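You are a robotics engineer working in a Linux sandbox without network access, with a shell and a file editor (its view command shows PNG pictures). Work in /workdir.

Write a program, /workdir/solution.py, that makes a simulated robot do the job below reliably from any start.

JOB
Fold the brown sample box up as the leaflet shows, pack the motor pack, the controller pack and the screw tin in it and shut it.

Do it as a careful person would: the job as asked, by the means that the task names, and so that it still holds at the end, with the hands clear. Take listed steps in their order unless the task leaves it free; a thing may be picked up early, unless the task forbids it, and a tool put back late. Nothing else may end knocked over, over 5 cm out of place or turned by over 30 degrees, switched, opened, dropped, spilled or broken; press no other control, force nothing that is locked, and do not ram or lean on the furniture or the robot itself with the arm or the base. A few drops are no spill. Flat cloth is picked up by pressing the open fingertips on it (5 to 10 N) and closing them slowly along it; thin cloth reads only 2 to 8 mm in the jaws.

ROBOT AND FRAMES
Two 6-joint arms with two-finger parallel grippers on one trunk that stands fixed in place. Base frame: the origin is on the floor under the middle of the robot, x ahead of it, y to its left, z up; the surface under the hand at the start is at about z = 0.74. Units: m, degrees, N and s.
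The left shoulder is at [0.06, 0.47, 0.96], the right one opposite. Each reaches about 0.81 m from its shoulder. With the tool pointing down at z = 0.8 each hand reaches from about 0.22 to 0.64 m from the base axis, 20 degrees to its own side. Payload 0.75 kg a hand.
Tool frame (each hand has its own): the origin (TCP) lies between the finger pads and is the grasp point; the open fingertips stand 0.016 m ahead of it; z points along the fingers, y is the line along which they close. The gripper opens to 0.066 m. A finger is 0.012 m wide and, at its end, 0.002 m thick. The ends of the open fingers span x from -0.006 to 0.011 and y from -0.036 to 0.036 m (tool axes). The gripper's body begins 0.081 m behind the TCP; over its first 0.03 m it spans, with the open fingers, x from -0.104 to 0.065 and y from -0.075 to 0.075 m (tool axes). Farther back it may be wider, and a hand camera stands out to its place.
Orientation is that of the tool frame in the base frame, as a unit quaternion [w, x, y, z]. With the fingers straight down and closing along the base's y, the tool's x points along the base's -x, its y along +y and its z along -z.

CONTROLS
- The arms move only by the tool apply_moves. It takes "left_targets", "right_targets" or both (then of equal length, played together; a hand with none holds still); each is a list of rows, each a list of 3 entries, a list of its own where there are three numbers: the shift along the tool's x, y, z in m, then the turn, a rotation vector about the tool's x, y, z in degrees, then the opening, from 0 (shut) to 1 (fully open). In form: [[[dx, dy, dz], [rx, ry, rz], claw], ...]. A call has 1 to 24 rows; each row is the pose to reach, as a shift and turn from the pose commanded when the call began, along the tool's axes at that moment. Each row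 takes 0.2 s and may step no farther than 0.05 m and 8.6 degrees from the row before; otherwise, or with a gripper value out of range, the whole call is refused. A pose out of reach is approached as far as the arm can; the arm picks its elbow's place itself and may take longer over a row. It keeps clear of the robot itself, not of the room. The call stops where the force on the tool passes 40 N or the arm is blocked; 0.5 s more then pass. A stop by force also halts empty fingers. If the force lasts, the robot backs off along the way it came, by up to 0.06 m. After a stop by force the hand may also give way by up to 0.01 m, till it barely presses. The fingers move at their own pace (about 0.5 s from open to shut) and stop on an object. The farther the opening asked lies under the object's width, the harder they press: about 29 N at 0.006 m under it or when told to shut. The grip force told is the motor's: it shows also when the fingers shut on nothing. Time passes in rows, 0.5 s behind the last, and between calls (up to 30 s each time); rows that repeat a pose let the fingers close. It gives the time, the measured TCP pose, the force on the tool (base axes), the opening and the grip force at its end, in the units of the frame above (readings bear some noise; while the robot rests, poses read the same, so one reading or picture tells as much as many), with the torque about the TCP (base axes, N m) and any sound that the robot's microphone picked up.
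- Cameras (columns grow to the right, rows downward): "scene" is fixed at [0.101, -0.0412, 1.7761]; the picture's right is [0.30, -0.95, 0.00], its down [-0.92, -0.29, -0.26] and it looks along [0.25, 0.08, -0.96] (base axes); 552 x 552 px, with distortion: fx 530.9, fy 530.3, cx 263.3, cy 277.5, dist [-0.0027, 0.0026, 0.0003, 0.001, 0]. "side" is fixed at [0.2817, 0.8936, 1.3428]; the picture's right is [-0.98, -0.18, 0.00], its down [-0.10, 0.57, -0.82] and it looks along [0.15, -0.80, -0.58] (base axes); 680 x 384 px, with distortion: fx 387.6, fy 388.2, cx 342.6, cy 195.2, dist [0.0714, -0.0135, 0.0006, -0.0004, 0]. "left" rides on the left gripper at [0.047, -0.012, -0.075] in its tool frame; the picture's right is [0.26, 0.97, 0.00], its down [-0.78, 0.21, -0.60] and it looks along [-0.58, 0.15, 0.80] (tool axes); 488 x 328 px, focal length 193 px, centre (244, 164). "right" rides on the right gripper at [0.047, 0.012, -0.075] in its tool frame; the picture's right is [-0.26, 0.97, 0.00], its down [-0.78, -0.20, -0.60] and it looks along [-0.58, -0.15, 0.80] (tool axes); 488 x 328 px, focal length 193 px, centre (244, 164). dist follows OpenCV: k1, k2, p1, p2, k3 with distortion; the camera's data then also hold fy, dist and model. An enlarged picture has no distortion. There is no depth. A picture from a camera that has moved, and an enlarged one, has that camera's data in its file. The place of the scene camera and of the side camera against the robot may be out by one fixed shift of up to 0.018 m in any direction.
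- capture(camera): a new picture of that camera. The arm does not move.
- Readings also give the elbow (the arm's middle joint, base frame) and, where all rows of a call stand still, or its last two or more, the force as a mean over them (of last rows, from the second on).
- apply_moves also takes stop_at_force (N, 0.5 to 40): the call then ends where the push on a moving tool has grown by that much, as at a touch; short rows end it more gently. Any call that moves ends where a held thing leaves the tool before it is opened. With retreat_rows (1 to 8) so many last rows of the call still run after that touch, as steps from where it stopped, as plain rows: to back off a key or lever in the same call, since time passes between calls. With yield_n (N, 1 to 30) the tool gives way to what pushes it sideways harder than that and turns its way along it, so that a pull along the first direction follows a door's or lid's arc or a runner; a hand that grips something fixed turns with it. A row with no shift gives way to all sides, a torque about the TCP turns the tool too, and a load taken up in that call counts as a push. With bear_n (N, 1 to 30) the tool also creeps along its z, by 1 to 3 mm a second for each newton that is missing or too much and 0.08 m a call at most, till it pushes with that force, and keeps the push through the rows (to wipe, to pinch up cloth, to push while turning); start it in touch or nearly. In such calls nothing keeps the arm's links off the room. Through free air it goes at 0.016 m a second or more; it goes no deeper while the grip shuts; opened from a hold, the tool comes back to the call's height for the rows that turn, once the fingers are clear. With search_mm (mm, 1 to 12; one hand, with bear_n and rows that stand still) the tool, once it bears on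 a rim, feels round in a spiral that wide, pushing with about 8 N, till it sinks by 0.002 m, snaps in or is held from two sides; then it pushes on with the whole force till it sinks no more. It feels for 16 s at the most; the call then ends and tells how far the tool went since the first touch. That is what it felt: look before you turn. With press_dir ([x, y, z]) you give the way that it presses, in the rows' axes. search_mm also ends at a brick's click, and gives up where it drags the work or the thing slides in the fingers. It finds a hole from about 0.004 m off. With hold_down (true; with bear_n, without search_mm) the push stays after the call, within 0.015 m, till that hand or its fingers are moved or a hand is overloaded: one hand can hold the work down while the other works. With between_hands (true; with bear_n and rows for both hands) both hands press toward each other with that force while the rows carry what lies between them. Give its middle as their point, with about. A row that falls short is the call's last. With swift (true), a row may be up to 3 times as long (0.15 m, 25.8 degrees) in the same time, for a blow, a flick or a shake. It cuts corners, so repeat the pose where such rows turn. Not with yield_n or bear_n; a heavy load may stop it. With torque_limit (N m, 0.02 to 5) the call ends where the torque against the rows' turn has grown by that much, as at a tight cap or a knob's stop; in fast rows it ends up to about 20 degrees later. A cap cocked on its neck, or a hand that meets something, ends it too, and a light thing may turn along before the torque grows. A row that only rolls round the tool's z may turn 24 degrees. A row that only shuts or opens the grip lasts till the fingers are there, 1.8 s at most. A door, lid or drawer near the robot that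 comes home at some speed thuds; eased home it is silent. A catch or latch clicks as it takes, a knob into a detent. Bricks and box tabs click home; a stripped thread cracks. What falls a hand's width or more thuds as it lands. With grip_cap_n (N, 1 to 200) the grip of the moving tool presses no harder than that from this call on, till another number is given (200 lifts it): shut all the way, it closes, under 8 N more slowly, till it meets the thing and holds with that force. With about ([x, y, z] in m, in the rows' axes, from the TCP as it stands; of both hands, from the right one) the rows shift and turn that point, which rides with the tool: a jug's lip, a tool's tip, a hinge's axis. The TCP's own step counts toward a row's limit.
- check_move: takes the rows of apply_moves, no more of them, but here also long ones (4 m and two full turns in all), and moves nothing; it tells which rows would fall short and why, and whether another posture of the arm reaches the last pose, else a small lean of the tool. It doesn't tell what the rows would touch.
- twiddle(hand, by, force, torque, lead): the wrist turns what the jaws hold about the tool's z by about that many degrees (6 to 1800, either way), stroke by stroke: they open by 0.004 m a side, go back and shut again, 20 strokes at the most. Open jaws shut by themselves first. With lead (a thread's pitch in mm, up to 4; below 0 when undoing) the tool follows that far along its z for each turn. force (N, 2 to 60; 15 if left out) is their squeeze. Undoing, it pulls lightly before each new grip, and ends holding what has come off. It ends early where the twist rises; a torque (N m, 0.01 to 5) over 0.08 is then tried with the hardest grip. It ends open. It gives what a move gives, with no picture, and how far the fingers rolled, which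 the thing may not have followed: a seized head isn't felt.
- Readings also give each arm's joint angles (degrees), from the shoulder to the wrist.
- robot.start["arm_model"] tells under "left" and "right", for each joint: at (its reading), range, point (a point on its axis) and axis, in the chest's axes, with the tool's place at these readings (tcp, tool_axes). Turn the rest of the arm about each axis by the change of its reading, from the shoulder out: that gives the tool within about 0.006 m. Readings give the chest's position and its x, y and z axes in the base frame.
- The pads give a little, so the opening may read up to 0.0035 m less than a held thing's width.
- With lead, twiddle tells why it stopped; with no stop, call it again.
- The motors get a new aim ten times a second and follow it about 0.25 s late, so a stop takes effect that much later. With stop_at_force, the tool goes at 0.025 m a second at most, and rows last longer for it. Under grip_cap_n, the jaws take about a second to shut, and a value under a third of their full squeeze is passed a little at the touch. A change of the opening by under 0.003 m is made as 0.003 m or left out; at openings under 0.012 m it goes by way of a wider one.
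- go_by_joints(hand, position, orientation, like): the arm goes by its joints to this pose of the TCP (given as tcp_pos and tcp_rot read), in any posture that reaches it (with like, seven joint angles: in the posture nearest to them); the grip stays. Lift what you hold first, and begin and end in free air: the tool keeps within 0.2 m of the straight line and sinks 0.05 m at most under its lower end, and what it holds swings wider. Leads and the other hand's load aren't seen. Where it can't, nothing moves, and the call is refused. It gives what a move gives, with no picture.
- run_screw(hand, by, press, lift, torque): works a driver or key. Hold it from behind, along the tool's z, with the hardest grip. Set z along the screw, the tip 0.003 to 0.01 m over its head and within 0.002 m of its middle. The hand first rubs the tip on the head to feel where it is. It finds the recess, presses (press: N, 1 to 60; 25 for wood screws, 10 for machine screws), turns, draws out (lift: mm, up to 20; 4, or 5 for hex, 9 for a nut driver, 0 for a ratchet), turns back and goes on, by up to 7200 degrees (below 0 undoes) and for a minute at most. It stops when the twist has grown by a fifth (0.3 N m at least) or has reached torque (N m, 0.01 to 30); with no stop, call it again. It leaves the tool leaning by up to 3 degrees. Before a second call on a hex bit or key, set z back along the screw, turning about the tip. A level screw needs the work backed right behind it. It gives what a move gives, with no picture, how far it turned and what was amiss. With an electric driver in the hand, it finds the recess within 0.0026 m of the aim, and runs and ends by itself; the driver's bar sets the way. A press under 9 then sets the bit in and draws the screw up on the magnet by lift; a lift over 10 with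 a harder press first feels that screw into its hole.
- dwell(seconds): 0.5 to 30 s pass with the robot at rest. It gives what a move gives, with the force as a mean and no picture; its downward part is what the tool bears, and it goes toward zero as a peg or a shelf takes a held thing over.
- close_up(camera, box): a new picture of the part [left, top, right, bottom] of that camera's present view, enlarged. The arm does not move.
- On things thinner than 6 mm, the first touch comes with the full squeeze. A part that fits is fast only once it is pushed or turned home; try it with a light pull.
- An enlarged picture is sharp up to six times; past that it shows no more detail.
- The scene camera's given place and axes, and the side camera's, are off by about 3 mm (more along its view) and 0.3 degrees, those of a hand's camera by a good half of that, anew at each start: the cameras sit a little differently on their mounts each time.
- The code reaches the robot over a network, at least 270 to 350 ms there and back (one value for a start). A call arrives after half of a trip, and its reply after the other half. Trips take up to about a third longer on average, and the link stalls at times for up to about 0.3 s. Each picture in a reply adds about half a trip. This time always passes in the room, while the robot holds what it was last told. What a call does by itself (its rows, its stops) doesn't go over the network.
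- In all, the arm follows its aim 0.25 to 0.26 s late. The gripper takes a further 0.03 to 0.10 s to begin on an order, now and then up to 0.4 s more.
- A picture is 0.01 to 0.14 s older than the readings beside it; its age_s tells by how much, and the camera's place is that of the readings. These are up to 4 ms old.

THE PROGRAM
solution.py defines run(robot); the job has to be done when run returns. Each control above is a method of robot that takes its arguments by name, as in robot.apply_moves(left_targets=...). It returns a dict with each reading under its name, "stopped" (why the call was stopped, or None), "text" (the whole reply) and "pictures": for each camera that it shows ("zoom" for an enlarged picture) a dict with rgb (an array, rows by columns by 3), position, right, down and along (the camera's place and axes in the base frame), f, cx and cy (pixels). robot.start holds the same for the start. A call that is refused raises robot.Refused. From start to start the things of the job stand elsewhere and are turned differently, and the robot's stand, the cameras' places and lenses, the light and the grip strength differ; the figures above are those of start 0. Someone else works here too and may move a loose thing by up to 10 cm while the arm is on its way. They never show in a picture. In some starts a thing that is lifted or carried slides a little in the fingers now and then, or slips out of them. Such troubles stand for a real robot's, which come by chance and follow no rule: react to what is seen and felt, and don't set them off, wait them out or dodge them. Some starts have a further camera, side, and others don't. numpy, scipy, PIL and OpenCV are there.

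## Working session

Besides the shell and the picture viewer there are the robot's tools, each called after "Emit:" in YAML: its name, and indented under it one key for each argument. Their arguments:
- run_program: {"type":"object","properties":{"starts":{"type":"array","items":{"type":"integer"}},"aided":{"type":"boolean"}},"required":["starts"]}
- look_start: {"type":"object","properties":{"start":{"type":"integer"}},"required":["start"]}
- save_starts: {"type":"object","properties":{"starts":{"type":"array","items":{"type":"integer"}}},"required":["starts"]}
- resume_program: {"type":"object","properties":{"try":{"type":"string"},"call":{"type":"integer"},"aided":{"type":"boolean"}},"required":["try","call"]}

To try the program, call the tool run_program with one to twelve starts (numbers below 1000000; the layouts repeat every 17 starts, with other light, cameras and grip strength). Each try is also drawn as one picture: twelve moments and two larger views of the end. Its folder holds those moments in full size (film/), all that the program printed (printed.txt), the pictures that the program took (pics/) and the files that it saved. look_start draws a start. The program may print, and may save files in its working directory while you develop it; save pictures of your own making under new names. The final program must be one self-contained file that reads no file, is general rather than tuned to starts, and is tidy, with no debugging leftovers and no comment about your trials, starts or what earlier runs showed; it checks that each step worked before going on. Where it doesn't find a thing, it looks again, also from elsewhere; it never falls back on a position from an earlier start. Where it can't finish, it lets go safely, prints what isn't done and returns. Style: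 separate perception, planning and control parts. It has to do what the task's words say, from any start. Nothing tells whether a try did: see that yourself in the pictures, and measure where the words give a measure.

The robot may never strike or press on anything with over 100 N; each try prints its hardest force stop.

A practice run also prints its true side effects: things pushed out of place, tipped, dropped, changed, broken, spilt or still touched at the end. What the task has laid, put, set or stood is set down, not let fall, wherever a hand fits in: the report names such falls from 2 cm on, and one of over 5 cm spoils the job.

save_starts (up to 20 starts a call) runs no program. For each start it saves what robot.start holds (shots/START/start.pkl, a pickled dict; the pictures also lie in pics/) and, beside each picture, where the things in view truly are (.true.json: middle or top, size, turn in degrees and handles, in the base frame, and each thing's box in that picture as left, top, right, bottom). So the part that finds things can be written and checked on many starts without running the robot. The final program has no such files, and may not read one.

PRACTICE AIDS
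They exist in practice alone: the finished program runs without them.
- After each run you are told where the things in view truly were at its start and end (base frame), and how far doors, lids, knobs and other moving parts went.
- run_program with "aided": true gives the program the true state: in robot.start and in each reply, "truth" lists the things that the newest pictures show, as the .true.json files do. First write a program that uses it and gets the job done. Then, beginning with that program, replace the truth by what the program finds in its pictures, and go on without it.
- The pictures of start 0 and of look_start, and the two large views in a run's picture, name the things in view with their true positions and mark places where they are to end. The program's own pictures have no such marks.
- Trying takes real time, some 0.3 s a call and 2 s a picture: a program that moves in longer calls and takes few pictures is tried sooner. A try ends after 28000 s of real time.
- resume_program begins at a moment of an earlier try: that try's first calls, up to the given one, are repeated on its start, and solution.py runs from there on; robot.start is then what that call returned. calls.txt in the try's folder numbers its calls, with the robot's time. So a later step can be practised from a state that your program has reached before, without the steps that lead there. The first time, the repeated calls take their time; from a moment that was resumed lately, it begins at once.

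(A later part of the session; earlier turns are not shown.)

```bash
cd /workdir; cat src/6_job.py
```

```text
# =============================================================================
# The job
# =============================================================================

class Job:
    """Does the stages in the leaflet's order, and checks each before the next."""

    ATTEMPTS = 4

    def __init__(self, robot):
        self.rig = Rig(robot)
        self.eyes = Eyes(self.rig)
        self.stages = plan_stages()
        self.done = 0
        self.box = self.room = self.box_planner = self.item_planner = None
        self.angles = dict.fromkeys(PANELS, 0.0)
        self.items = {}

    def run(self):
        self.survey()
        works = (self.fold_side, self.fold_side, self.fold_ears, self.fold_ears, self.roll_front_wall, self.tuck_ears,
                 self.fold_wing, self.fold_wing, self.fold_flap, self.pack, self.shut)
        while self.done < len(self.stages):
            dev_checkpoint(self)  # DEV
            self.do_stage(self.stages[self.done], works[self.done])
            self.done += 1

    def do_stage(self, stage, work):
        """After a failure the hands go clear, and the work starts again from what is seen then."""
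        for attempt in range(1, self.ATTEMPTS + 1):
            try:
                if attempt > 1:
                    self.clear_hands()
                    self.look(creases=stage.creases)
                if attempt == 1 or self.box_planner.stage_room(self.done, np.array([self.box]))[0] < 6:
                    self.make_room()
                return work(stage)
            except Trouble as trouble:
                print(f"{stage.name}, attempt {attempt}: {trouble}")
        raise Trouble(f"{self.ATTEMPTS} attempts have failed")

    # ------------------------------------------------------------- looking

    def survey(self):
        """Finds everything, and calibrates the cameras and arms on the flat blank."""
        if self.room: return  # DEV
        for hand in HANDS:
            self.rig.jump(hand, PARKS[hand])
        for _ in range(3):
            scene = self.eyes.scene()
            score, self.box = search_box(scene, Place(0.4, 0.15, 0), {}, 0.35, 66)
            leaflet = find_leaflet(scene)
            if score > 0.4 and leaflet:
                break
        else:
            raise Trouble("the blank and the leaflet are not both in sight")
        linkages = {hand: arm.linkage for hand, arm in self.rig.arms.items()}
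        self.room = Room(linkages, TableTop([scene]), leaflet)
        views = self.calibrate()
        scene = self.eyes.scene()
        self.room = Room(linkages, TableTop([scene] + views), find_leaflet(scene) or leaflet)
        self.box_planner, self.item_planner = BoxPlanner(self.room, self.stages), ItemPlanner(self.room)
        self.look()
        self.find_items(list(ITEMS))

    def calibrate(self):
        """Returns the hands' pictures, which also show how far the table extends."""
        misalignments = {hand: arm.misalignment for hand, arm in self.rig.arms.items()}
        for shift in (0, 0.03):
            before, views = self.eyes.close_up(box_corners(self.box, {})), []
            for hand in HANDS:
                for view in calibration_views(hand, self.box, shift):
                    if self.room.of_path(Path(hand, view=[view]), [(0, 0, 0)])[0] > 0:
                        self.travel(hand, placed(Place(0, 0, 0), [view])[0])
                        views.append((hand, self.rig.read_joints(hand), self.eyes.take(hand)))
                self.park(hand)
            after = self.eyes.close_up(box_corners(self.box, {}))
            places = [fit_box([(picture, 1e-6, 1e-6)], search_box(picture, self.box, {}, 0.12, 30)[1], {}).place
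                      for picture in (before, after)]
            self.box = places[1]
            if places[0].distance(places[1]) > 0.003:
                continue
            box, scene_error, used = calibrate([after], views, misalignments, self.box)
            if min(used[hand] for hand in HANDS) >= 4:
                self.box, self.eyes.scene_error = box, scene_error
                for hand in HANDS:
                    self.eyes.whites[hand] = np.median([view[2].white for view in views if view[0] == hand], 0)
                return [picture.moved(misalignments[hand].camera_error(joints, picture.position))
                        for hand, joints, picture in views]
        raise Trouble("the hands' cameras do not see the blank well enough")

    def look(self, hand=None, creases=(), hoped=None):
        """Measures the box's place again, and the angles of the named creases.

        Angles that are `hoped` for are believed only if the pictures bear them out.
        """
        def close_up(place):
            corners = [box_corners(place, each) for each in (angles, angles | dict.fromkeys(creases, 0))]
            return self.eyes.close_up(np.vstack(corners)), 0.0002, 0.0002

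        angles = self.angles | (hoped or {})
        views = [close_up(self.box)] + ([(self.eyes.from_hand(hand), 0.003, 0.012)] if hand else [])
        dev_angles(self, angles)  # DEV
        fit, measured = locate_box(views, self.box, angles, creases)
        if fit.matched < max(30, 0.6 * fit.expected):
            place = search_box(self.eyes.scene(), self.box, angles | measured, 0.14, 36)[1]
            views[0] = close_up(place)
            fit, measured = max((fit, measured), locate_box(views, place, angles, creases),
                                key=lambda each: each[0].matched)
            if fit.matched < max(25, 0.45 * fit.expected):
                dev_looked(self, views, fit, creases)  # DEV
                raise Trouble("the box is not to be seen as it should be")
        self.box, self.angles = fit.place, angles | measured
        dev_looked(self, views, fit, creases)  # DEV

    def find_items(self, names):
        """Searches for things with the scene camera, and then from above with the hands'."""
        def pictures():
            yield self.eyes.scene()
            yield self.eyes.close_up(np.array(list(product((0.2, 0.66), (-0.36, 0.14), [TABLE]))))
            for hand, view in search_views():
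                if self.room.of_path(Path(hand, view=[view]), [(0, 0, 0)])[0] > 0:
                    self.park(HANDS[hand == "left"])
                    self.travel(hand, placed(Place(0, 0, 0), [view])[0])
                    yield self.eyes.from_hand(hand)

        missing, doubtful = list(names), dict.fromkeys(names, (0.42, None))
        for picture in pictures():
            covers = [self.room.leaflet.corners()] + [item_points(name, place) for name, place in self.items.items()
                                                      if name not in missing]
            for hidden in (BoxModel(self.box, self.angles).panel_corners(), []):
                for name, (score, place) in search_items(picture, missing, self.room.table, covers + hidden).items():
                    if score > 0.6:
                        self.items[name] = place
                        covers.append(item_points(name, place))
                        missing.remove(name)
                    elif score > doubtful[name][0]:
                        doubtful[name] = score, place
                if not missing:
                    dev_items(self)  # DEV
                    return
        # A thing that has fallen on its edge matches its model poorly; the fingers will tell.
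        for name in missing:
            if doubtful[name][1] is None:
                raise Trouble(f"the {name} cannot be found")
            self.items[name] = doubtful[name][1]

    def check_items(self):
        """Makes sure that the things still lie where they were seen last."""
        self.park("right")
        scene, moved = self.eyes.scene(), []
        for name, place in self.items.items():
            if scene.shows(item_points(name, place), 10).all():
                score, seen = fit_item(scene, name, place, CARD * self.lies_packed(name), span=0.005, turn=8)
                dev_note("check", name, score)  # DEV
                if score > 0.5:
                    self.items[name] = seen
                else:
                    moved.append(name)
        if moved:
            self.park("left")
            self.find_items(moved)

    # -------------------------------------------------------------- moving

    def obstacles(self, but=None, height=0.007):
        points = np.vstack([box_points(self.box, self.angles, 0.008), [(0, 0, 9)]]
                           + [item_points(name, place) for name, place in self.items.items() if name != but])
        return cKDTree(points[points[:, 2] > TABLE + height])

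    def travel(self, hand, goal):
        loose = self.obstacles()
        other = cKDTree(gripper_points(*self.rig.arms[HANDS[hand == "left"]].aim()[:3]))

        def clearance(points):
            gaps = np.minimum(loose.query(points)[0] - 0.005, other.query(points)[0] - 0.02)
            return np.minimum(self.room.clearance(points), gaps / MM)

        self.rig.travel(hand, goal, clearance)

    def park(self, hand):
        if np.linalg.norm(self.rig.arms[hand].aim().position - PARKS[hand].position) > 0.05:
            self.travel(hand, PARKS[hand])

    def clear_hands(self):
        for step, hand in product((self.rig.withdraw, self.park), HANDS[::-1]):
            try:
                step(hand)
            except Trouble as trouble:
                print(f"the {hand} hand is not clear: {trouble}")

    def follow(self, path, *legs, **options):
        ways = [w for leg in legs for w in path.legs[leg]]
        return self.rig.move({path.hand: placed(self.box, ways)}, **options)

    def approach(self, paths, held=False, creases=()):
        """Brings a hand to the start of its work. A box that is not held may have been moved meanwhile."""
        for _ in range(3):
            path, before = self.room.choose(paths, [self.box]), self.box
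            hover = placed(self.box, path.legs["hover"])
            self.travel(path.hand, hover[0])
            if not held:
                self.look(path.hand, creases)
            if before.distance(self.box) < 0.015:
                if len(hover) > 1 or before.distance(self.box) > 0.002:
                    self.follow(path, "hover")
                return path
        raise Trouble("the box keeps moving")

    def pinch(self, path, cap):
        """Closes on a wall from above."""
        self.follow(path, "grip", hold=1, cap=NO_CAP)
        self.follow(path, "shut", cap=cap)
        if not 0.0008 < self.rig.opening(path.hand) < 0.014:
            raise Trouble("the fingers have missed the card")

    def make_room(self):
        """Puts the things out of the way, and the box where the hands can do this stage."""
        for _ in range(3):
            goal, path = self.box_planner.next_place(self.done, self.box)
            if self.done and path and self.items:
                self.check_items()
            if self.items:
                self.clear_things()
            if path is None:
                return
            self.move_box(path, goal)

    def move_box(self, path, goal):
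        self.park(HANDS[path.hand == "left"])
        self.approach([path])
        if "shut" in path.legs:
            self.pinch(path, 14)
            steps = passage(self.box, goal)
        else:
            self.follow(path, "grip", "hold", step=0.004, hold=1)
            steps = passage(self.box, goal._replace(yaw=self.box.yaw))
        if self.room.of_path(path, steps).min() < -5:
            raise Trouble("the box is out of reach")
        self.rig.move({path.hand: [placed(step, path.legs["hold"])[0] for step in steps]},
                      step=0.012, turn_step=3, hold=1)
        self.box = steps[-1]
        self.follow(path, "leave", step=0.025 if "shut" in path.legs else 0.01)
        self.look(path.hand)

    # ---------------------------------------------------------- the things

    def clear_things(self):
        """Gets the things out of the way of this stage, and of the later ones as far as there is room."""
        dev_stand(self)  # DEV
        needs = self.box_planner.needs(self.done, self.box)
        for _ in range(12):
            places = {name: place for name, place in sorted(self.items.items(), key=lambda item: item[1].y)
                      if not (self.stages[self.done].name == "packing" and self.lies_packed(name))}
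            now, ever = ([name for name, place in places.items() if area.query(item_points(name, place)[:, :2])[0].min() < 0.01]
                         for area in (needs.now, needs.ever))
            hard = [name for name, place in places.items()
                    if all(path.hand == "left" for _, path, _ in self.item_planner.grasps(name, place, needs.walls))]
            if not (self.set_aside(ever + hard, needs.ever, 0.08, needs.walls) or self.make_easier(hard, needs.now)
                    or self.set_aside(now, needs.now) or self.nudge(now)):
                break
        if now:
            raise Trouble(f"the {now[0]} cannot be got out of the way")

    def set_aside(self, names, area, worst=np.inf, *walls):
        """Carries one of the things out of an area, if that is possible."""
        for name in names:
            others = [place for other, place in self.items.items() if other != name]
            transfer = self.item_planner.aside(name, self.items[name], area, others, worst, self.obstacles(name), *walls)
            if transfer:
                self.carry(name, transfer, 0)
                return True
        return False

    def make_easier(self, names, area):
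        """Brings one of the things nearer to the right hand's easy reach, if that is possible."""
        return any(self.set_aside([name], area, max(0, self.item_planner.awkwardness(vec(*self.items[name][:2])) - 0.03))
                   or self.nudge([name]) for name in names)

    def nudge(self, names):
        """Slides one of the things toward an easier spot, if that is possible."""
        for name in names:
            taken = np.vstack([footprint(self.box, self.angles)]
                              + [item_points(other, place) for other, place in self.items.items() if other != name])
            transfer = self.item_planner.nudge(name, self.items[name], taken[:, :2], self.obstacles(name))
            if transfer:
                self.slide(name, transfer)
                return True
        return False

    def reach_for(self, name, transfer):
        """Hovers over a thing and looks. Returns the steps, fitted to where it lies, or None if it is gone."""
        path, steps = transfer
        self.park(HANDS[path.hand == "left"])
        known = self.items[name]
        for enough in (0.4, 0.25):
            self.travel(path.hand, placed(steps[0], path.legs["hover"])[0])
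            score, seen = fit_item(self.eyes.from_hand(path.hand), name, known, turn=15)
            dev_note("reach", name, score, np.subtract(seen, known))  # DEV
            if score >= enough:
                change, shares = np.subtract(seen, known), np.linspace(1, 0, len(steps))
                return [Place(*(step + share * change)) for step, share in zip(steps, shares)]
            self.refind(name, path.hand)
            if self.items[name].distance(known, 0) > 0.005:
                break
        return None

    def refind(self, name, hand):
        self.rig.withdraw(hand)
        self.park(hand)
        self.find_items([name])

    def slide(self, name, transfer):
        path, steps = transfer.path, self.reach_for(name, transfer)
        if steps:
            self.rig.move({path.hand: placed(steps[0], path.legs["grip"] + path.legs["hold"])}, step=0.006, hold=1)
            self.rig.move({path.hand: [placed(step, path.legs["hold"])[0] for step in steps]}, step=0.01, hold=1)
            self.rig.move({path.hand: placed(steps[-1], path.legs["leave"])}, step=0.01)
            self.refind(name, path.hand)

    def carry(self, name, transfer, floor):
        """Takes a thing, carries it as low as what lies between allows, and sets it down."""
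        path, steps = transfer.path, self.reach_for(name, transfer)
        if not steps:
            return False
        hand, grasp, width = path.hand, path.legs["grip"][0], ITEMS[name].width

        def at(step, height, **changes):
            return placed(step, [raised(grasp, height, **changes)])[0]

        self.rig.move({hand: [at(steps[0], 0.03), at(steps[0], 0)]}, step=0.012)
        self.rig.move({hand: [at(steps[0], 0, claw=0)]}, hold=4, cap=14)
        gap = self.rig.opening(hand)
        if abs(gap - ITEMS[name].height) < 0.005:
            topple = self.item_planner.topple(name, path, steps[0], self.obstacles(name))
            self.rig.move({hand: placed(steps[0], topple.legs["sweep"])}, step=0.005)
        points = self.obstacles(name, 0).data
        near = [np.linalg.norm(points[:, :2] - step[:2], axis=1) < 0.075 for step in steps]
        heights = [points[close, 2].max(initial=TABLE) - TABLE + 0.012 for close in near]
        held = (abs(gap - width) < 0.007
                and self.rig.move({hand: [at(step, height, claw=0) for step, height in zip(steps, heights)]}, step=0.02, carrying=True)
                and self.rig.opening(hand) > gap - 0.005)
        if held:
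            down = at(steps[-1], floor, claw=0)._replace(push=vec(0, 0, -3))
            held = self.rig.move({hand: [at(steps[-1], floor + 0.01, claw=0), down]}, step=0.008, hold=1, carrying=True)
        dev_note("carried", name, gap, held, self.rig.opening(hand))  # DEV
        if not held:
            self.refind(name, hand)
            return False
        self.rig.move({hand: [down._replace(claw=min(FULL, gap + 0.013))]}, hold=2)
        self.rig.move({hand: [at(steps[-1], 0.07, claw=min(FULL, gap + 0.013))]}, step=0.015)
        expected = steps[-1]._replace(yaw=self.items[name].yaw + steps[-1].yaw - transfer.steps[0].yaw)
        score, self.items[name] = fit_item(self.eyes.from_hand(hand), name, expected, floor, turn=15)
        dev_note("laid", name, score, np.subtract(self.items[name], expected))  # DEV
        if score < 0.4:
            self.refind(name, hand)
        return True

    def lies_packed(self, name):
        """Whether a thing lies in the box, clear of where the wings and the flap go."""
        x, y, _ = self.box.to_own(self.items[name].to_base(item_rim(name)[0])).T
        return np.abs(x).max() < 0.082 and -0.06 < y.min() and y.max() < 0.069

    def bring_on(self, name):
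        """Puts a thing into the box, else where it is easier to take. Tells whether either was possible."""
        transfer = self.item_planner.into_box(name, self.items[name], self.box, self.obstacles(name))
        if transfer:
            self.carry(name, transfer, CARD)
            return True
        return self.make_easier([name], cKDTree(footprint(self.box, self.angles)[:, :2]))

    def pack(self, _stage):
        self.park("left")
        self.look()
        self.check_items()
        for _ in range(10):
            loose = [name for name in ITEMS if not self.lies_packed(name)]
            if any(map(self.bring_on, loose)):
                continue
            if loose:
                raise Trouble(f"no hand can get at the {loose[0]}")
            self.check_items()
            self.look()
            if all(map(self.lies_packed, ITEMS)):
                self.items = {}
                return
        raise Trouble("not all the things are in the box")

    # ------------------------------------------------------------- folding

    def fold_up(self, paths, enough, goal):
        """Raises a flat panel, stroke by stroke, until it rests at `enough` or more."""
        name = paths[0].name
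        self.park(HANDS[paths[0].hand == "left"])
        folder, before = None, None
        for _ in range(7):
            if self.angles[name] >= enough:
                return folder
            if folder is None:
                folder = Folder(self, self.room.choose(paths, [self.box]))
                before = self.box
                folder.hover(self.angles[name])
                self.look(folder.hand)
                if before.distance(self.box) > 0.012:
                    folder = None
                    continue
            angle = folder.lift() if self.angles[name] < 6 else folder.turn(self.angles[name], goal)
            self.angles[name] = angle
            self.look(None if name == "inner wall" else folder.hand, [name])
        raise Trouble(f"the {name} does not stay up")

    def fold_side(self, stage):
        self.fold_up(stage.paths["fold"], 66, 137)

    def fold_wing(self, stage):
        name = stage.name
        folder = self.fold_up(stage.paths["fold"], 70, 170)
        for _ in range(3):
            if self.angles[name] >= 92:
                return
            if folder is None:
                folder = Folder(self, self.room.choose(stage.paths["fold"], [self.box]))
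                folder.hover(self.angles[name])
                self.look(folder.hand)
            self.angles[name] = folder.flatten()
            self.look(folder.hand, [name])
        if self.angles[name] < 88:
            raise Trouble(f"the {name} does not stay upright")

    def fold_flap(self, stage):
        self.fold_up(stage.paths["fold"], 54, 130)

    def work_on_ears(self, stage, leg, result, enough, **options):
        """One hand holds the box down while the other does each ear that needs it."""
        ears = stage.creases
        self.park(stage.paths[ears[0]][0].hand)
        holder = self.approach(stage.paths["hold"])
        self.follow(holder, "hold", step=0.005)
        for name in ears:
            for _ in range(2):
                if self.angles[name] < enough:
                    path = self.approach(stage.paths[name])
                    self.follow(path, leg, cap=NO_CAP, **options)
                    self.follow(path, "leave", **options)
                    self.angles[name] = result
                    self.look(path.hand, [name])
        self.follow(holder, "leave", step=0.012)
        if min(self.angles[name] for name in ears) < enough:
            raise Trouble("an ear does not stay in")

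    def fold_ears(self, stage):
        self.work_on_ears(stage, "turn", 75, 60, turn_step=6.6)

    def tuck_ears(self, stage):
        self.work_on_ears(stage, "sweep", 88, 83, step=0.012)

    def roll_front_wall(self, stage):
        """Raises the front wall, rolls the inner wall in and seats its tabs."""
        if self.angles["inner wall"] > 65:
            self.unroll(stage)
        if self.angles["front wall"] < 8:
            self.fold_up(stage.paths["fold"], 7, 0)
        self.rig.withdraw("right")
        holder = self.approach(stage.paths["hold"])
        self.pinch(holder, 25)
        self.follow(holder, "hold")
        self.angles["near side"] = 90
        roll = self.approach(roll_paths(self.angles["inner wall"]))
        self.angles.update({"near side": 78, "front wall": 50, "inner wall": 100})
        for leg in ("lift", "over", "down", "round"):
            self.follow(roll, leg, step=0.006, turn_step=4)
            if np.linalg.norm(self.rig.lag("right")) > 0.019:
                raise Trouble("the finger is caught on the front wall")
        dev_abort("roll")  # DEV
        self.rig.heard = ""
        self.follow(roll, "close", step=0.004, turn_step=3, hold=2)
        self.pinch_double_wall(roll)
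        self.follow(holder, "leave")
        self.seat_tabs(stage, roll)
        self.look("right", ["front wall"], stage.angles)
        if self.angles["front wall"] < 76:
            self.angles.update({"wall top": 0, "inner wall": 100})
            raise Trouble("the front wall has come undone")

    def unroll(self, stage):
        self.park("right")
        holder = self.approach(hold_paths("left", 0.15))
        self.follow(holder, "hold", step=0.005)
        self.follow(self.approach(unroll_paths(), held=True), "sweep", "leave", step=0.008)
        self.follow(holder, "leave", step=0.012)
        self.park("right")
        dev_fresh(self, "front wall", "wall top", "inner wall")  # DEV
        self.look(None, stage.creases, {"front wall": 20, "inner wall": 45})

    def pinch_double_wall(self, pincher):
        """Closes on both walls at the floor, where the fingers have the longest lever."""
        for _ in range(3):
            self.follow(pincher, "sink", step=0.004, turn_step=3, hold=2, cap=NO_CAP)
            self.follow(pincher, "pinch", step=0.004, turn_step=3, hold=2)
            self.follow(pincher, "shut", hold=8)
            dev_fresh(self, "wall top", "inner wall")  # DEV
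            if self.rig.opening("right") < 0.0105:
                break
        if not 0.005 < self.rig.opening("right") < 0.015:
            raise Trouble("the fingers have not closed on the double wall")

    def seat_tabs(self, stage, pincher):
        """One hand bears on the double wall while the other eases its pinch, until the tabs click."""
        seat = self.approach(stage.paths["seat"], held=True)
        for attempt in range(3):
            if attempt:
                self.pinch_double_wall(pincher)
            self.follow(seat, "touch", step=0.006)
            self.follow(seat, "press", step=0.002)
            for path, leg, cap in ((pincher, "shut", 7), (pincher, "shut", 5), (pincher, "shut", 3), (seat, "harder", None),
                                   (pincher, "shut", 2), (pincher, "ease", 3), (pincher, "shut", 3), (pincher, "shut", 1)):
                if "click" not in self.rig.heard:
                    self.follow(path, leg, hold=4, cap=cap)
                    dev_fresh(self, "wall top", "inner wall")  # DEV
            if "click" in self.rig.heard:
                break
            self.follow(seat, "touch", step=0.004)
        self.follow(pincher, "leave")
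        self.follow(seat, "leave", step=0.01)
        if "click" not in self.rig.heard:
            raise Trouble("the tabs have not clicked into their slots")

    # ------------------------------------------------------------- the lid

    def lid_angles(self):
        return [max(0, self.angles[name]) for name in ("back wall", "lid", "flap")]

    def lid_is_ajar(self):
        """Whether there is room for a finger under the lid's edge."""
        return on_lid(*self.lid_angles()[:2], 142.7, 0)[1] > 50

    def raise_lid(self, stage):
        holder = self.approach(stage.paths["hold"])
        self.pinch(holder, 18)
        self.follow(holder, "hold")
        lifter = self.approach(raise_paths(*self.lid_angles()))
        self.pinch(lifter, 14)
        self.follow(lifter, "swing", "leave", step=0.015, turn_step=5)
        self.follow(holder, "leave")
        self.angles.update({"back wall": 18, "lid": 12, "flap": 45})
        self.park("left")
        dev_fresh(self, "back wall", "lid", "flap")  # DEV

    def lid_slope(self):
        """180 when the lid is shut. From about 165 on, its flap is down behind the front wall."""
        return self.angles["back wall"] + self.angles["lid"]

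    def shut(self, stage):
        if self.lid_slope() < 165:
            self.lead_lid_in(stage)
        for _ in range(3):
            self.park("left")
            self.check_lid(88, 92, 15, "the lid does not stay down", flap=88)
            if self.lid_slope() >= 177:
                return
            presser = self.approach(top_press_paths(-0.05, 0.05, 7), held=True)
            self.follow(presser, "hold", step=0.004, hold=2)
            self.follow(presser, "leave", step=0.012)
        self.check_lid(88, 92, 5, "the lid is not right down", flap=88)

    def lead_lid_in(self, stage):
        """The left hand pushes the lid over; the right backs the tray and then guides the flap in."""
        if not self.lid_is_ajar():
            self.raise_lid(stage)
        guide = self.approach(stage.paths["guide"], creases=stage.creases)
        if not self.lid_is_ajar():
            raise Trouble("the lid has not come up")
        self.follow(guide, "stop", step=0.008)
        pusher = self.approach(lid_push_paths(*self.lid_angles()), held=True)
        self.together(pusher, guide, ("up", None), ("wall", "back"), ("wings", "firm"), ("slack", "stop"), (None, "over"))
        self.check_lid(90, 61, 12, "the lid has not come over")
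        self.angles["flap"] = 68
        self.together(pusher, guide, ("meet", "meet"), ("bend", "bend"))
        dev_abort("flap")  # DEV
        self.together(pusher, guide, ("enter", "enter"))
        if self.rig.lag("right")[2] > 0.014:
            raise Trouble("the flap does not go down behind the front wall")
        self.together(pusher, guide, ("home", "home"), ("leave", None), (None, "leave"))

    def together(self, left, right, *pairs):
        """Both hands follow their paths, a pair of legs at a time."""
        for names in pairs:
            legs = {path.hand: placed(self.box, path.legs[name]) for path, name in zip((left, right), names) if name}
            self.rig.move(legs, step=0.008, turn_step=4)
            dev_fresh(self, "back wall", "lid", "flap", "near wing")  # DEV

    def check_lid(self, back, lid, tolerance, complaint, **hoped):
        self.look("right", ["back wall", "lid"], {"back wall": back, "lid": lid, **hoped})
        if self.lid_slope() < back + lid - tolerance:
            raise Trouble(complaint)


def run(robot):
    job = Job(robot)
    job = dev_start(job, robot)  # DEV
    try:
        job.run()
    except Trouble as trouble:
        print(f"Stopped: {trouble}. Not done: {', '.join(stage.name for stage in job.stages[job.done:])}.")
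    else:
        print("The box is folded, packed and shut.")
    if job.room is not None:
        job.clear_hands()
    dev_end(job)  # DEV
```

```bash
cd /workdir; cat src/3_paths.py
```

```text
# =============================================================================
# Planning: the hands' paths, each in the frame of the thing that is handled
# =============================================================================

# A point of a path. `push` is the force that the tool's point `at` is to put on
# the work; the soft arm is sent beyond the point by as much as that takes.
Way = namedtuple("Way", "position turn claw push at")


def way(point, turn, claw, push=(0, 0, 0), at=TIP):
    """The way that brings the tool's point `at` to `point`."""
    return Way(vec(*point) - turn @ at, turn, claw, vec(*push), at)


def fingertip(side, gap):
    return TIP + vec(0, side * gap / 2, 0)


def raised(point, height, **changes):
    return point._replace(position=point.position + height * UP, push=np.zeros(3), **changes)


def placed(place, ways):
    return [Way(place.to_base(w.position), place.turn @ w.turn, w.claw, place.turn @ w.push, w.at)
            for w in ways]


def gripper_points(position, turn, claw):
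    """Points on the hand's surface, the fingers first."""
    fingers = [(0.002 + side_x * (0.006 + 0.15 * back), side_y * (claw / 2 + 0.003 + 0.36 * back), 0.016 - back)
               for back in (0, 0.015, 0.035, 0.065) for side_x in (1, -1) for side_y in (1, -1)]
    body = [(x, side * y, z) for side in (1, -1) for x, y, z in (
        (0.022, 0.075, -0.081), (-0.022, 0.075, -0.081), (0.022, 0.075, -0.111), (-0.022, 0.075, -0.111),
        (-0.06, 0.025, -0.081), (-0.104, 0.025, -0.081), (-0.125, 0.025, -0.125), (-0.125, 0.025, -0.16),
        (0.065, 0.03, -0.075), (0.075, 0.03, -0.12), (0.045, 0.04, -0.2), (-0.045, 0.04, -0.2))]
    return position + np.array(fingers + body) @ turn.T


def thinned(points, cell):
    return points[np.unique(np.round(points / cell), axis=0, return_index=True)[1]]


class Path:
    """One way to do a piece of work: a hand, and the legs of its path by name."""

    def __init__(self, hand, **legs):
        self.hand, self.legs = hand, legs
        ways = [w for leg in legs.values() for w in leg]
        self.first = ways[0]
        keys = [ways[0]]
        for w in ways[1:]:
            turned = np.trace(keys[-1].turn.T @ w.turn) < 1 + 2 * cos(12)
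            if turned or np.linalg.norm(w.position - keys[-1].position) > 0.025 or w is ways[-1]:
                keys.append(w)
        self.positions = np.array([w.position for w in keys])
        self.turns = np.array([w.turn for w in keys])
        self.swept = thinned(np.vstack([gripper_points(*w[:3]) for w in ways]), 0.02)


def toward_work(hand):
    """The rough azimuth from a shoulder to the box."""
    return -50 if hand == "left" else 50


def leaning(hand, tilt):
    """Tilts the fingers away from the shoulder, which lets the arm reach farther."""
    return from_rotvec(rot_z(toward_work(hand)) @ vec(0, -tilt, 0))


# -------------------------------------------- panels that lie on the table

def springs_back_to(angle):
    """Where a crease comes to rest after it was bent this far."""
    return max(0.0, 0.555 * angle - 4.7)


class Astride(Path):
    """The open hand astride a crease.

    The inner fingertip holds the blank down at `foot`, measured outward from the
    crease; the outer one works the panel round as the hand shuts and rolls.
    """

    def __init__(self, hand, flip, name, along, length, roll):
        self.flip, self.name, self.length, self.roll = flip, name, length, roll
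        panel = PANELS[name]
        self.frame = rot_z(panel.out)
        self.hinge = panel.hinge * (1, 1, 0) + self.frame @ vec(0, along, 0)
        self.first_inset = min(FULL - length - 0.0055, 0.018)
        super().__init__(hand, reach=[self.way(-self.first_inset, -2, FULL, lift=0.07),
                                      self.way(-self.first_inset, -3, FULL),
                                      self.way(-0.026, roll / 2, 0.055),
                                      self.way(-0.026, roll, 0.05), self.way(-0.026, roll, 0.01)])

    def way(self, foot, roll, gap, claw=None, press=0, pull=0, lift=0):
        point = self.hinge + self.frame @ vec(foot, 0, CARD + lift + 0.002 * max(0, sin(roll)))
        turn = self.frame @ rot_y(-roll) @ DOWN @ rot_z(90 * self.flip)
        return way(point, turn, gap if claw is None else claw, self.frame @ vec(-pull, 0, -press),
                   fingertip(-self.flip, gap))

    def to_edge(self, inset, angle):
        """From the inner fingertip to the panel's edge: outward and upward."""
        return inset + self.length * cos(angle), self.length * sin(angle) - CARD

    def lift_arc(self, inset):
        """(roll, gap, angle) while the outer fingertip carries the panel's edge."""
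        arc = []
        for angle in np.r_[np.arange(0.3, 4, 0.8), np.arange(4.5, 10, 1.4), np.arange(11, 90, 2.8)]:
            out, up = self.to_edge(inset, angle)
            if atan(up, out) > self.roll or angle - atan(up, out) > 24:
                break
            arc.append((atan(up, out), np.hypot(out, up) - 0.001, angle))
        return arc

    def turn_arc(self, inset, start):
        """The same for a raised panel, whose edge lies higher up on the finger."""
        arc, height = [], self.to_edge(inset, start)[1]
        for angle in np.arange(start, 130, 4.0):
            out, up = self.to_edge(inset, angle)
            gap = np.sqrt(max(out**2 + up**2 - height**2, 1e-4))
            roll = atan(up, out) - atan(height, gap)
            if arc and (roll > self.roll or angle - roll > 58):
                break
            arc.append((roll, gap, angle))
        return arc

    def gap_for(self, inset, angle, roll):
        """The opening at which the outer finger holds the panel at an angle."""
        foot = vec(-inset, CARD / 2 + 0.002 * sin(roll))
        across, down = vec(cos(roll), sin(roll)), vec(sin(roll), -cos(roll))
        outside = vec(sin(angle), -cos(angle))
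        edge = self.length * vec(cos(angle), sin(angle)) + CARD / 2 * outside
        if angle - roll < 90 and (edge - foot) @ down < 0:
            return (edge - foot) @ across
        return (CARD / 2 - outside @ foot) / (outside @ across)

    def overfold_arc(self, inset, start, roll, gap, goal):
        """(roll, gap) on to beyond the upright, in steps that the gripper can make, and the end angle."""
        most, first_roll, arc = self.roll + 1, roll, []
        end = min(goal, 90 + most + np.degrees(np.arcsin((inset * cos(most) - CARD / 2) / self.length)))
        for angle in np.arange(start, min(125, goal - 4), 0.5):
            wanted = np.clip(angle - 62, first_roll, most)
            narrower = self.gap_for(inset, angle, wanted)
            if gap - narrower >= 0.0032:
                gap = narrower
            elif wanted - roll < 4:
                continue
            roll = wanted
            arc.append((roll, gap))
        roll = min(most, max(first_roll, end - 62))
        last = self.gap_for(inset, end, roll)
        return arc + [(roll, (gap + last) / 2), (roll, last)], end


def astride_paths(hand, name, along, length, roll):
    return [Astride(hand, flip, name, along, length, roll) for flip in (1, -1)]


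def drag_paths():
    """Both fingertips press on the base, so that the flat blank slides along."""
    def path(hand, tilt, spin):
        turn = rot_z(toward_work(hand)) @ rot_y(-tilt) @ DOWN @ rot_z(spin)
        touch = way((0, 0.03, CARD + 0.006 * sin(tilt)), turn, FULL)
        return Path(hand, hover=[raised(touch, 0.015)], grip=[touch],
                    hold=[touch._replace(push=vec(0, 0, -6))],
                    leave=[touch, raised(touch, 0.008), raised(touch, 0.07)])
    return [path(*choice) for choice in product(HANDS, (0, 20), (0, 180))]


def hold_paths(hand, y):
    """Both fingertips hold the blank down."""
    def path(spin):
        touch = way((0, y, 0.006), leaning(hand, 20) @ rot_z(toward_work(hand)) @ DOWN @ rot_z(spin), 0.045)
        return Path(hand, hover=[raised(touch, 0.012)], hold=[touch, touch._replace(push=vec(0, 0, -16))],
                    leave=[touch, raised(touch, 0.01), raised(touch, 0.1)])
    return [path(spin) for spin in (0, 180)]


# ------------------------------------------------------ panels that stand

def side_grip_path(hand, sign, y, tilt, spin, press):
    """Pinches a raised side wall from above."""
    turn = rot_x(-tilt if hand == "left" else tilt) @ DOWN @ rot_z(spin)

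    def at(z, claw, out=0, down=0):
        return way((sign * (0.0915 + out), y, z), turn, claw, (0, 0, -down))

    return Path(hand, hover=[at(0.066, 0.045, 0.007)],
                grip=[at(0.017, 0.045, 0.007), at(0.017, 0.012, 0.001), at(0.017, 0.012)],
                shut=[at(0.017, 0)], hold=[at(0.017, 0, down=press)],
                leave=[at(0.017, 0)] + [at(0.017, 0.03, 0.005)] * 3 + [at(0.09, 0.03, 0.005)])


def carry_paths(side):
    return [side_grip_path(hand, SIDES[side], 0, tilt, spin, 0)
            for tilt, hand, spin in product((0, 25), HANDS, (90, -90))]


def ear_paths(hand, sign_x, sign_y):
    """The fingers fork over an ear and turn it in, far enough to outlast its spring."""
    hinge = vec(sign_x * 0.0915, sign_y * 0.0735, 0)

    def path(tilt, spin):
        def at(angle, z=0.014, claw=0.009, out=0):
            swing = rot_z(sign_x * sign_y * angle)
            return way(hinge + swing @ vec(sign_x * (out - 0.003), sign_y * 0.036, z),
                       leaning(hand, tilt) @ swing @ DOWN @ rot_z(spin), claw)

        return Path(hand, hover=[at(0, 0.066, 0.045, 0.011)],
                    turn=[at(0, claw=0.045, out=0.011), at(0, claw=0.022, out=0.007), at(0)]
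                    + [at(angle) for angle in np.linspace(0, 150, 25)],
                    leave=[at(angle) for angle in np.linspace(150, 85, 11)]
                    + [at(80, claw=0.02)] * 2 + [at(80, 0.07, 0.02)])
    return [path(*choice) for choice in product((0, 8, 15), (90, -90))]


def tuck_paths(sign):
    """One finger stays outside the side wall; the other sweeps the back ear flat against it."""
    def path(tilt, spin):
        turn = leaning("left", tilt) @ DOWN @ rot_z(spin)

        def at(inner, y, outer=2.5, z=14, claw=None):
            return way(MM * vec(sign * (91.5 + (outer + inner) / 2), 73.5 + y, z), turn,
                       MM * (outer - inner if claw is None else claw))

        arc = [at(-33 * sin(a) - 2, 33 * cos(a) + 10 * sin(a)**0.5 * (a < 150), np.interp(a, (130, 160), (12, 2.5)))
               for a in np.arange(70, 166, 8.0)]
        return Path("left", hover=[at(-26, 36, 22, 64)],
                    sweep=[at(-26, 36, 22), at(-32, 30, 14)] + arc + [at(-6, -32, claw=0)] * 4,
                    leave=[at(-20, -28, 4), at(-32, -8, 5), at(-34, 16, 6), at(-34, 20, 14), at(-34, 20, 14, 68)])
    return [path(*choice) for choice in product((0, 8, 15), (90, -90))]


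# ----------------------------------------------------------- the front wall
# Points here are in mm, with y counted from the front wall's crease.

def front_wall_point(wall, up):
    """A point on the outside of the front wall."""
    return vec(0, 1.5) + up * vec(-cos(wall), sin(wall)) - 1.5 * vec(sin(wall), cos(wall))


def inner_wall_point(wall, rolled, along):
    """A point on the inner wall's outside, once that has rolled so far over the front wall."""
    def direction(angle):
        return vec(-cos(angle), sin(angle))

    top = vec(0, 1.5) + 49.5 * direction(wall) + 7 * direction(wall + min(rolled / 4, 22))
    return top + along * direction(wall + rolled) - 1.5 * vec(sin(wall + rolled), cos(wall + rolled))


def roll_paths(first_roll=0):
    """One fingertip raises the front wall and rolls the inner wall over it and down.

    The other finger pushes the far side upright meanwhile, goes round the corner and backs the front wall.
    """
    def at(point, tilt, swing=0, gap=0, claw=None, push=(0, 0, 0)):
        turn = rot_x(tilt) @ rot_z(swing) @ DOWN
        low_corner = -np.sign(turn[2, 0]) * 0.005 * np.clip(swing / 20, 0, 1)
        return way(MM * (vec(*point) - (0, 76.5, 0)), turn, MM * (gap if claw is None else claw), push,
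                   fingertip(1, MM * gap) + (low_corner, 0, 0))

    def between(point, other, push):
        x, y, z = vec(*point) - other
        return at(point, atan(z, y), atan(-x, np.hypot(y, z)), min(66, np.linalg.norm((x, y, z))), push=push)

    def on_inner(wall, rolled):
        # Starting near the top and drawing outward makes the lower of the two creases give way, too.
        return vec(64, *inner_wall_point(wall, rolled, np.interp(rolled, (40, 88, 112), (24, 31, 36))))

    def beside(wall, rolled, x, push=(0, 1, -2)):
        point, slopes = on_inner(wall, rolled), (134, 149, 177, 201, 218, 233)
        back = np.interp(wall + rolled, slopes, (24, 24, 22, 24, 21, 18))
        below = np.interp(wall + rolled, slopes, (27, 28, 28, 27, 21, 16))
        return between(point, vec(x, point[1] - back, point[2] - below), push)

    # Creases that were folded before give way easily, so that the finger has to push nearer to the base.
    size = np.interp(first_roll, (22, 32), (1, 0.8))
    upright = np.clip(first_roll + 10, 30, 80)
    return [Path(
        "right", hover=[at((0, -115, 14), 45)],
        lift=[at((0, -113, 2.5), 45)]
        + [at((0, size * y, size * z), 45) for y, z in ((-99, 2.5), (-94, 20), (-84, 35), (-60, 57), (-34, 72))]
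        + [at((25, -11 * size, 79 * size), 45, 20, 20), at(on_inner(88, upright), 45, 50, 60)],
        over=[beside(89, rolled, 116) for rolled in (45, 60, 75) if rolled > upright]
        + [beside(89, 88, x) for x in (114, 108, 102, 96, 91)],
        down=[beside(wall, rolled, 91, (-1, 0, -3)) for wall, rolled in ((89, 100), (89, 112), (88, 130))]
        + [beside(86, 147, 91, (-1, -1, -3))],
        round=[between(on_inner(86, 147), vec(*other), (0, -2, -3))
               for other in ((99, 8, 10), (101, -4, 9), (99, -14, 9), (85, -16, 9), (64, -14, 12))]
        + [between(on_inner(88, 152), vec(64, *front_wall_point(88, 16)), (0, 0, -2))],
        close=[at((62, 20, 22), 10, 0, 23), at((61, 16, 20), 0, 0, 18, 14)],
        sink=[at((60, y, z), 0, 0, y + 2, push=(0, 0, -down)) for y, z, down in ((20, 14, 5), (24, 7, 6), (24, 3, 5))],
        pinch=[at((60, y, 3.5), -1, 0, gap, claw, (0, 0, -3)) for y, gap, claw in ((17, 19, 13), (12, 14, 6))],
        shut=[at((60, 3.5, 6), 0)], ease=[at((60, 3.5, 6), 0, claw=13)],
        leave=[at((60, 3.5, 6), 0, claw=26)] * 3 + [at((60, 3.5, 90), 0, claw=26)])]


def unroll_paths():
    """The shut fingers lay a front wall that has sprung back flat again."""
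    def path(spin):
        def at(y, z):
            return way(MM * vec(0, y - 76.5, z), rot_x(4) @ DOWN @ rot_z(spin), 0)

        return Path("right", hover=[at(48, 95)],
                    sweep=[at(48, 45), at(0, 48), at(-35, 35), at(-62, 22), at(-80, 11), at(-88, 2)],
                    leave=[at(-88, 12), at(-70, 70), at(-70, 100)])
    return [path(spin) for spin in (90, -90)]


def seat_paths():
    """The shut fingers press the double wall's top down, which drives the tabs into their slots."""
    def path(spin):
        touch = way((-0.06, -0.073, 0.056), rot_x(-28) @ rot_y(-22) @ DOWN @ rot_z(spin), 0)
        return Path("left", hover=[raised(touch, 0.02)], touch=[raised(touch, 0.005)],
                    press=[touch._replace(push=vec(0, 0, -18))], harder=[touch._replace(push=vec(0, 0, -22))],
                    leave=[touch, raised(touch, 0.012), raised(touch, 0.05)])
    return [path(spin) for spin in (90, 0)]


def top_press_paths(y=-0.073, z=0.056, force=14):
    """Both fingertips bear on the box from above: on the top of the double wall, unless told otherwise."""
    def path(spin):
        touch = way((0, y, z), rot_x(35) @ DOWN @ rot_z(spin), FULL)
        return Path("right", hover=[raised(touch, 0.012)], hold=[touch, touch._replace(push=vec(0, 0, -force))],
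                    leave=[touch, raised(touch, 0.01), raised(touch, 0.05)])
    return [path(spin) for spin in (90, -90)]


# ------------------------------------------------------------------ the lid
# Points here are (y, z) in mm; `off` is the distance from the panel's middle plane, outward.

def along_panel(start, slope, along, off):
    return start + along * vec(cos(slope), sin(slope)) + off * vec(sin(slope), -cos(slope))


def on_back(back, along, off):
    return along_panel(vec(76.5, 1.5), back, along, off)


def on_lid(back, lid, along, off):
    return along_panel(on_back(back, 49.2, 0), back + lid, along, off)


def on_flap(back, lid, flap, along, off):
    return along_panel(on_lid(back, lid, 142.7, 0), back + lid + flap, along, off)


def front_grip_paths():
    def path(tilt, spin):
        def at(z, claw, down=0):
            return way((0.03, -0.0735, z), rot_y(-tilt) @ DOWN @ rot_z(spin), claw, (0, 0, -down))

        return Path("right", hover=[at(0.07, 0.03)], grip=[at(0.02, 0.03), at(0.02, 0.018)], shut=[at(0.02, 0)],
                    hold=[at(0.02, 0, 6)], leave=[at(0.02, 0)] + [at(0.02, 0.03)] * 3 + [at(0.1, 0.03)])
    return [path(*choice) for choice in product((0, 12), (0, 180))]


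def raise_paths(back=0, lid=0, flap=62):
    """Takes the lid by its flap and swings it up, so that it stays ajar."""
    flap = max(flap, 42 - back - lid)  # any flatter, and the gripper's body would meet the table

    def path(top, tilt, spin):
        def at(angles, claw=0, along=14, off=0):
            return way(MM * vec(-40, *on_flap(*angles, along, off)),
                       rot_x(sum(angles) - 90) @ rot_y(-tilt) @ DOWN @ rot_z(spin), claw)

        keys = np.array([(back, lid, flap), (back + 3, 24, 45), (0.55 * top, 0.45 * top, 18),
                         (0.2 * top, 0.3 * top, 55)])
        swing = [at(angles) for a, b, count in zip(keys, keys[1:], (6, 14, 9)) for angles in np.linspace(a, b, count)[1:]]
        return Path("left", hover=[at(keys[0], 0.024, 70, -3)],
                    grip=[at(keys[0], 0.024, off=-3)] + [at(keys[0], 0.012)] * 2, shut=[at(keys[0])],
                    swing=swing, leave=[at(keys[-1], 0.02)] * 3 + [at(keys[-1], 0.02, 70)])
    return [path(*choice) for choice in product((97, 87, 77), (0, 15), (0, 180))]


def across_lid(first, second, push, tilt, spin):
    """The way with one fingertip at `first` and the other toward `second`, which is nearer the back wall."""
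    y, z = np.subtract(second, first)
    gap = min(MM * np.hypot(y, z), FULL)
    return way(MM * vec(0, *first), rot_x(atan(z, y)) @ rot_y(-tilt) @ DOWN @ rot_z(spin), gap, (0, *push),
               fingertip(-1 if spin == 0 else 1, gap))


def lid_push_paths(back=18, lid=17, flap=40):
    """One fingertip comes under the lid and pushes it over; the other then keeps the back wall upright."""
    edge_y, edge_z = on_lid(back, lid, 142.7, 0)
    first_y, first_z = max(edge_y, 190), np.clip(edge_z - 22, 32, 83)
    clear_y = max(first_y + 28, on_flap(back, lid, flap, 40.6, 0)[0] + 20)

    def path(tilt, spin):
        def upper(y, z, gap=66, slope=66, push=0):
            return across_lid((y, z), along_panel(vec(y, z), -slope, gap, 0), (-push, 0), tilt, spin)

        def low(y):
            return upper(y, first_z, max(4, first_z - 28), np.interp(first_z, (32, 60), (56, 66)))

        def both(angle, along, push=4, down=2):
            return across_lid(on_lid(90, angle, along, 2.5), on_back(90, 38, 2.5), (-push, -down), tilt, spin)

        return Path(
            "left", hover=[low(clear_y)],
            up=[low(first_y - 25), upper(first_y - 55, 83), upper(100, 83, push=1)],
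            wall=[upper(78, 85, push=2), upper(66, 86, 58, push=3), both(32, 34, down=1)],
            wings=[both(40, 34), both(46, 38), both(52, 44), both(60, 50), both(67, 52)],
            slack=[both(65, 52, 0.3)], meet=[both(64, 52, 2.5)], bend=[both(64, 52, 8)],
            enter=[both(68, 52, 6), both(73, 52, 5), both(78, 52, 4)], home=[both(80, 52, 2), both(88, 52, 1)],
            leave=[upper(*on_lid(90, 70, 52, 25), 50, 35)])
    return [path(*choice) for choice in product((0, 15, 30), (0, 180))]


def flap_push_paths():
    """The shut fingers back the tray. Then one fingertip bends the flap well in and the other
    comes down on the lid; together they lead the flap down behind the front wall."""
    def path(tilt, spin):
        def lower(point, gap=0.01, push=(0, 0)):
            return across_lid(point, along_panel(vec(*point), 48, gap, 0), push, tilt, spin)

        def at_flap(angle, bend, push=0, off=3):
            return lower(on_flap(89, angle, bend, 26, off), 33, -push * vec(cos(angle + bend), sin(angle + bend)))

        def both(angle, bend, along, push):
            return across_lid(on_flap(89, angle, bend, along, 3), on_lid(89, angle, 118, 2.5), push, tilt, spin)

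        def upper(angle, slope, gap, down=0, off=2.5):
            point = on_lid(89, angle, 120, off)
            return across_lid(along_panel(point, slope, -gap, 0), point, (0, -down), tilt, spin)

        return Path(
            "right", hover=[lower((-100, 45))], stop=[lower((-80, 32))], firm=[lower((-80, 32), push=(4, 0))],
            back=[lower((-80, 32), push=(force, 0)) for force in np.linspace(1, 3, 8)],
            over=[lower((-120, 45)), lower((-135, 100)), lower((-112, 138), 33)],
            meet=[at_flap(61, 32, off=14), at_flap(61, 34), at_flap(63, 54, 1), at_flap(64, 78, 3)],
            bend=[at_flap(64, 95, 5), at_flap(65, 110, 7), at_flap(66, 126, 8)],
            enter=[both(67, 114, 23, (5, -1)), both(72, 110, 22, (4.5, -3)), both(76, 107, 19, (4, -4)),
                   both(79, 105, 16, (2, -4))],
            home=[upper(79, 18, 40, 3), upper(81, 15, 54, 3), upper(86, 20, 60, 3), upper(92, 25, 60, 4)],
            leave=[upper(92, 25, 60, off=6), upper(92, 25, 60, off=70)])
    return [path(*choice) for choice in product((0, 15), (0, 180))]


# ---------------------------------------------------------------- the things
# These paths are in a frame under the thing's middle, turned so that the fingers close along y.

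SLOTS = {"motor pack": (-0.036, 0.026), "controller pack": (0.042, 0.012), "screw tin": (-0.03, -0.03)}


def grasp_path(hand, tilt, claw=FULL):
    height = 0.005 + 0.007 * abs(sin(tilt))
    touch = way((np.tan(np.radians(tilt)) * (0.011 - height), 0, height), rot_y(-tilt) @ DOWN, claw)
    return Path(hand, hover=[raised(touch, 0.06)], grip=[touch])


def nudge_path(hand, tilt, height):
    """Presses on a thing's top, so that it slides along."""
    touch = way((0, 0, height + 0.006 * abs(sin(tilt))), rot_y(-tilt) @ DOWN, 0.016)
    return Path(hand, hover=[raised(touch, 0.03)], grip=[touch], hold=[touch._replace(push=vec(0, 0, -5))],
                leave=[touch, raised(touch, 0.008), raised(touch, 0.05)])


def topple_path(grasp, name, side):
    """Lets go of a thing that stands on its edge, and pushes it over with one finger."""
    touch = grasp.legs["grip"][0]._replace(claw=FULL)
    high = raised(touch, 0.7 * ITEMS[name].width - 0.005)
    beyond = high._replace(position=high.position + vec(0, side * (FULL / 2 + 0.016 - ITEMS[name].height / 2), 0))
    return Path(grasp.hand, sweep=[touch] * 3 + [high, beyond, raised(beyond, 0.04)])


def slot_paths(name):
    def path(tilt, spin):
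        touch = way((*SLOTS[name], 0.01), rot_z(spin) @ rot_y(-tilt) @ DOWN, 0.06)
        return Path("right", lower=[raised(touch, 0.06), touch])
    return [path(*choice) for choice in product((0, 10, -10), (90, -90))]


def search_views():
    """Hand poses from which the table shows where the scene camera's view may be barred."""
    return [(hand, way((x, y, 0.2), DOWN @ rot_z(spin), FULL)) for hand, x, y, spin in (
        ("right", 0.3, -0.2, -90), ("right", 0.32, -0.14, 90), ("right", 0.42, -0.28, 0), ("right", 0.46, -0.1, 0),
        ("right", 0.28, -0.06, -90), ("left", 0.3, 0.22, 90), ("left", 0.44, 0.14, 0))]


def calibration_views(hand, blank, shift):
    """Hand poses, unlike each other and like those of the work, from which the blank shows."""
    if hand == "left":
        views = [(0.35, 0.15, 0.15, 0, 0, -70), (0.34, 0.08, 0.12, -15, 15, 0), (0.37, 0.05, 0.13, -10, 0, 90),
                 (0.36, -0.04, 0.12, -40, 10, 70), (0.34, -0.08, 0.12, -45, 20, 0), (0.37, -0.08, 0.14, -30, 0, -80)]
    else:
        views = [(0.37, 0.05, 0.14, 40, 0, 80), (0.35, 0.08, 0.12, 50, 20, 0), (0.37, 0.04, 0.12, 45, 10, -80),
                 (0.37, -0.05, 0.13, 30, 0, -60), (0.34, -0.05, 0.13, 35, 15, 0), (0.35, -0.12, 0.16, 15, 0, 70),
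                 (0.4, -0.22, 0.22, 0, 0, 0)]
    x_shift = np.clip(blank.x - 0.38, 0, 0.08)
    return [Way(vec(x + x_shift, y + blank.y * (hand == "left"), z + shift),
                rot_x(about_x) @ rot_y(about_y) @ DOWN @ rot_z(spin), FULL, np.zeros(3), TIP)
            for x, y, z, about_x, about_y, spin in views]
```

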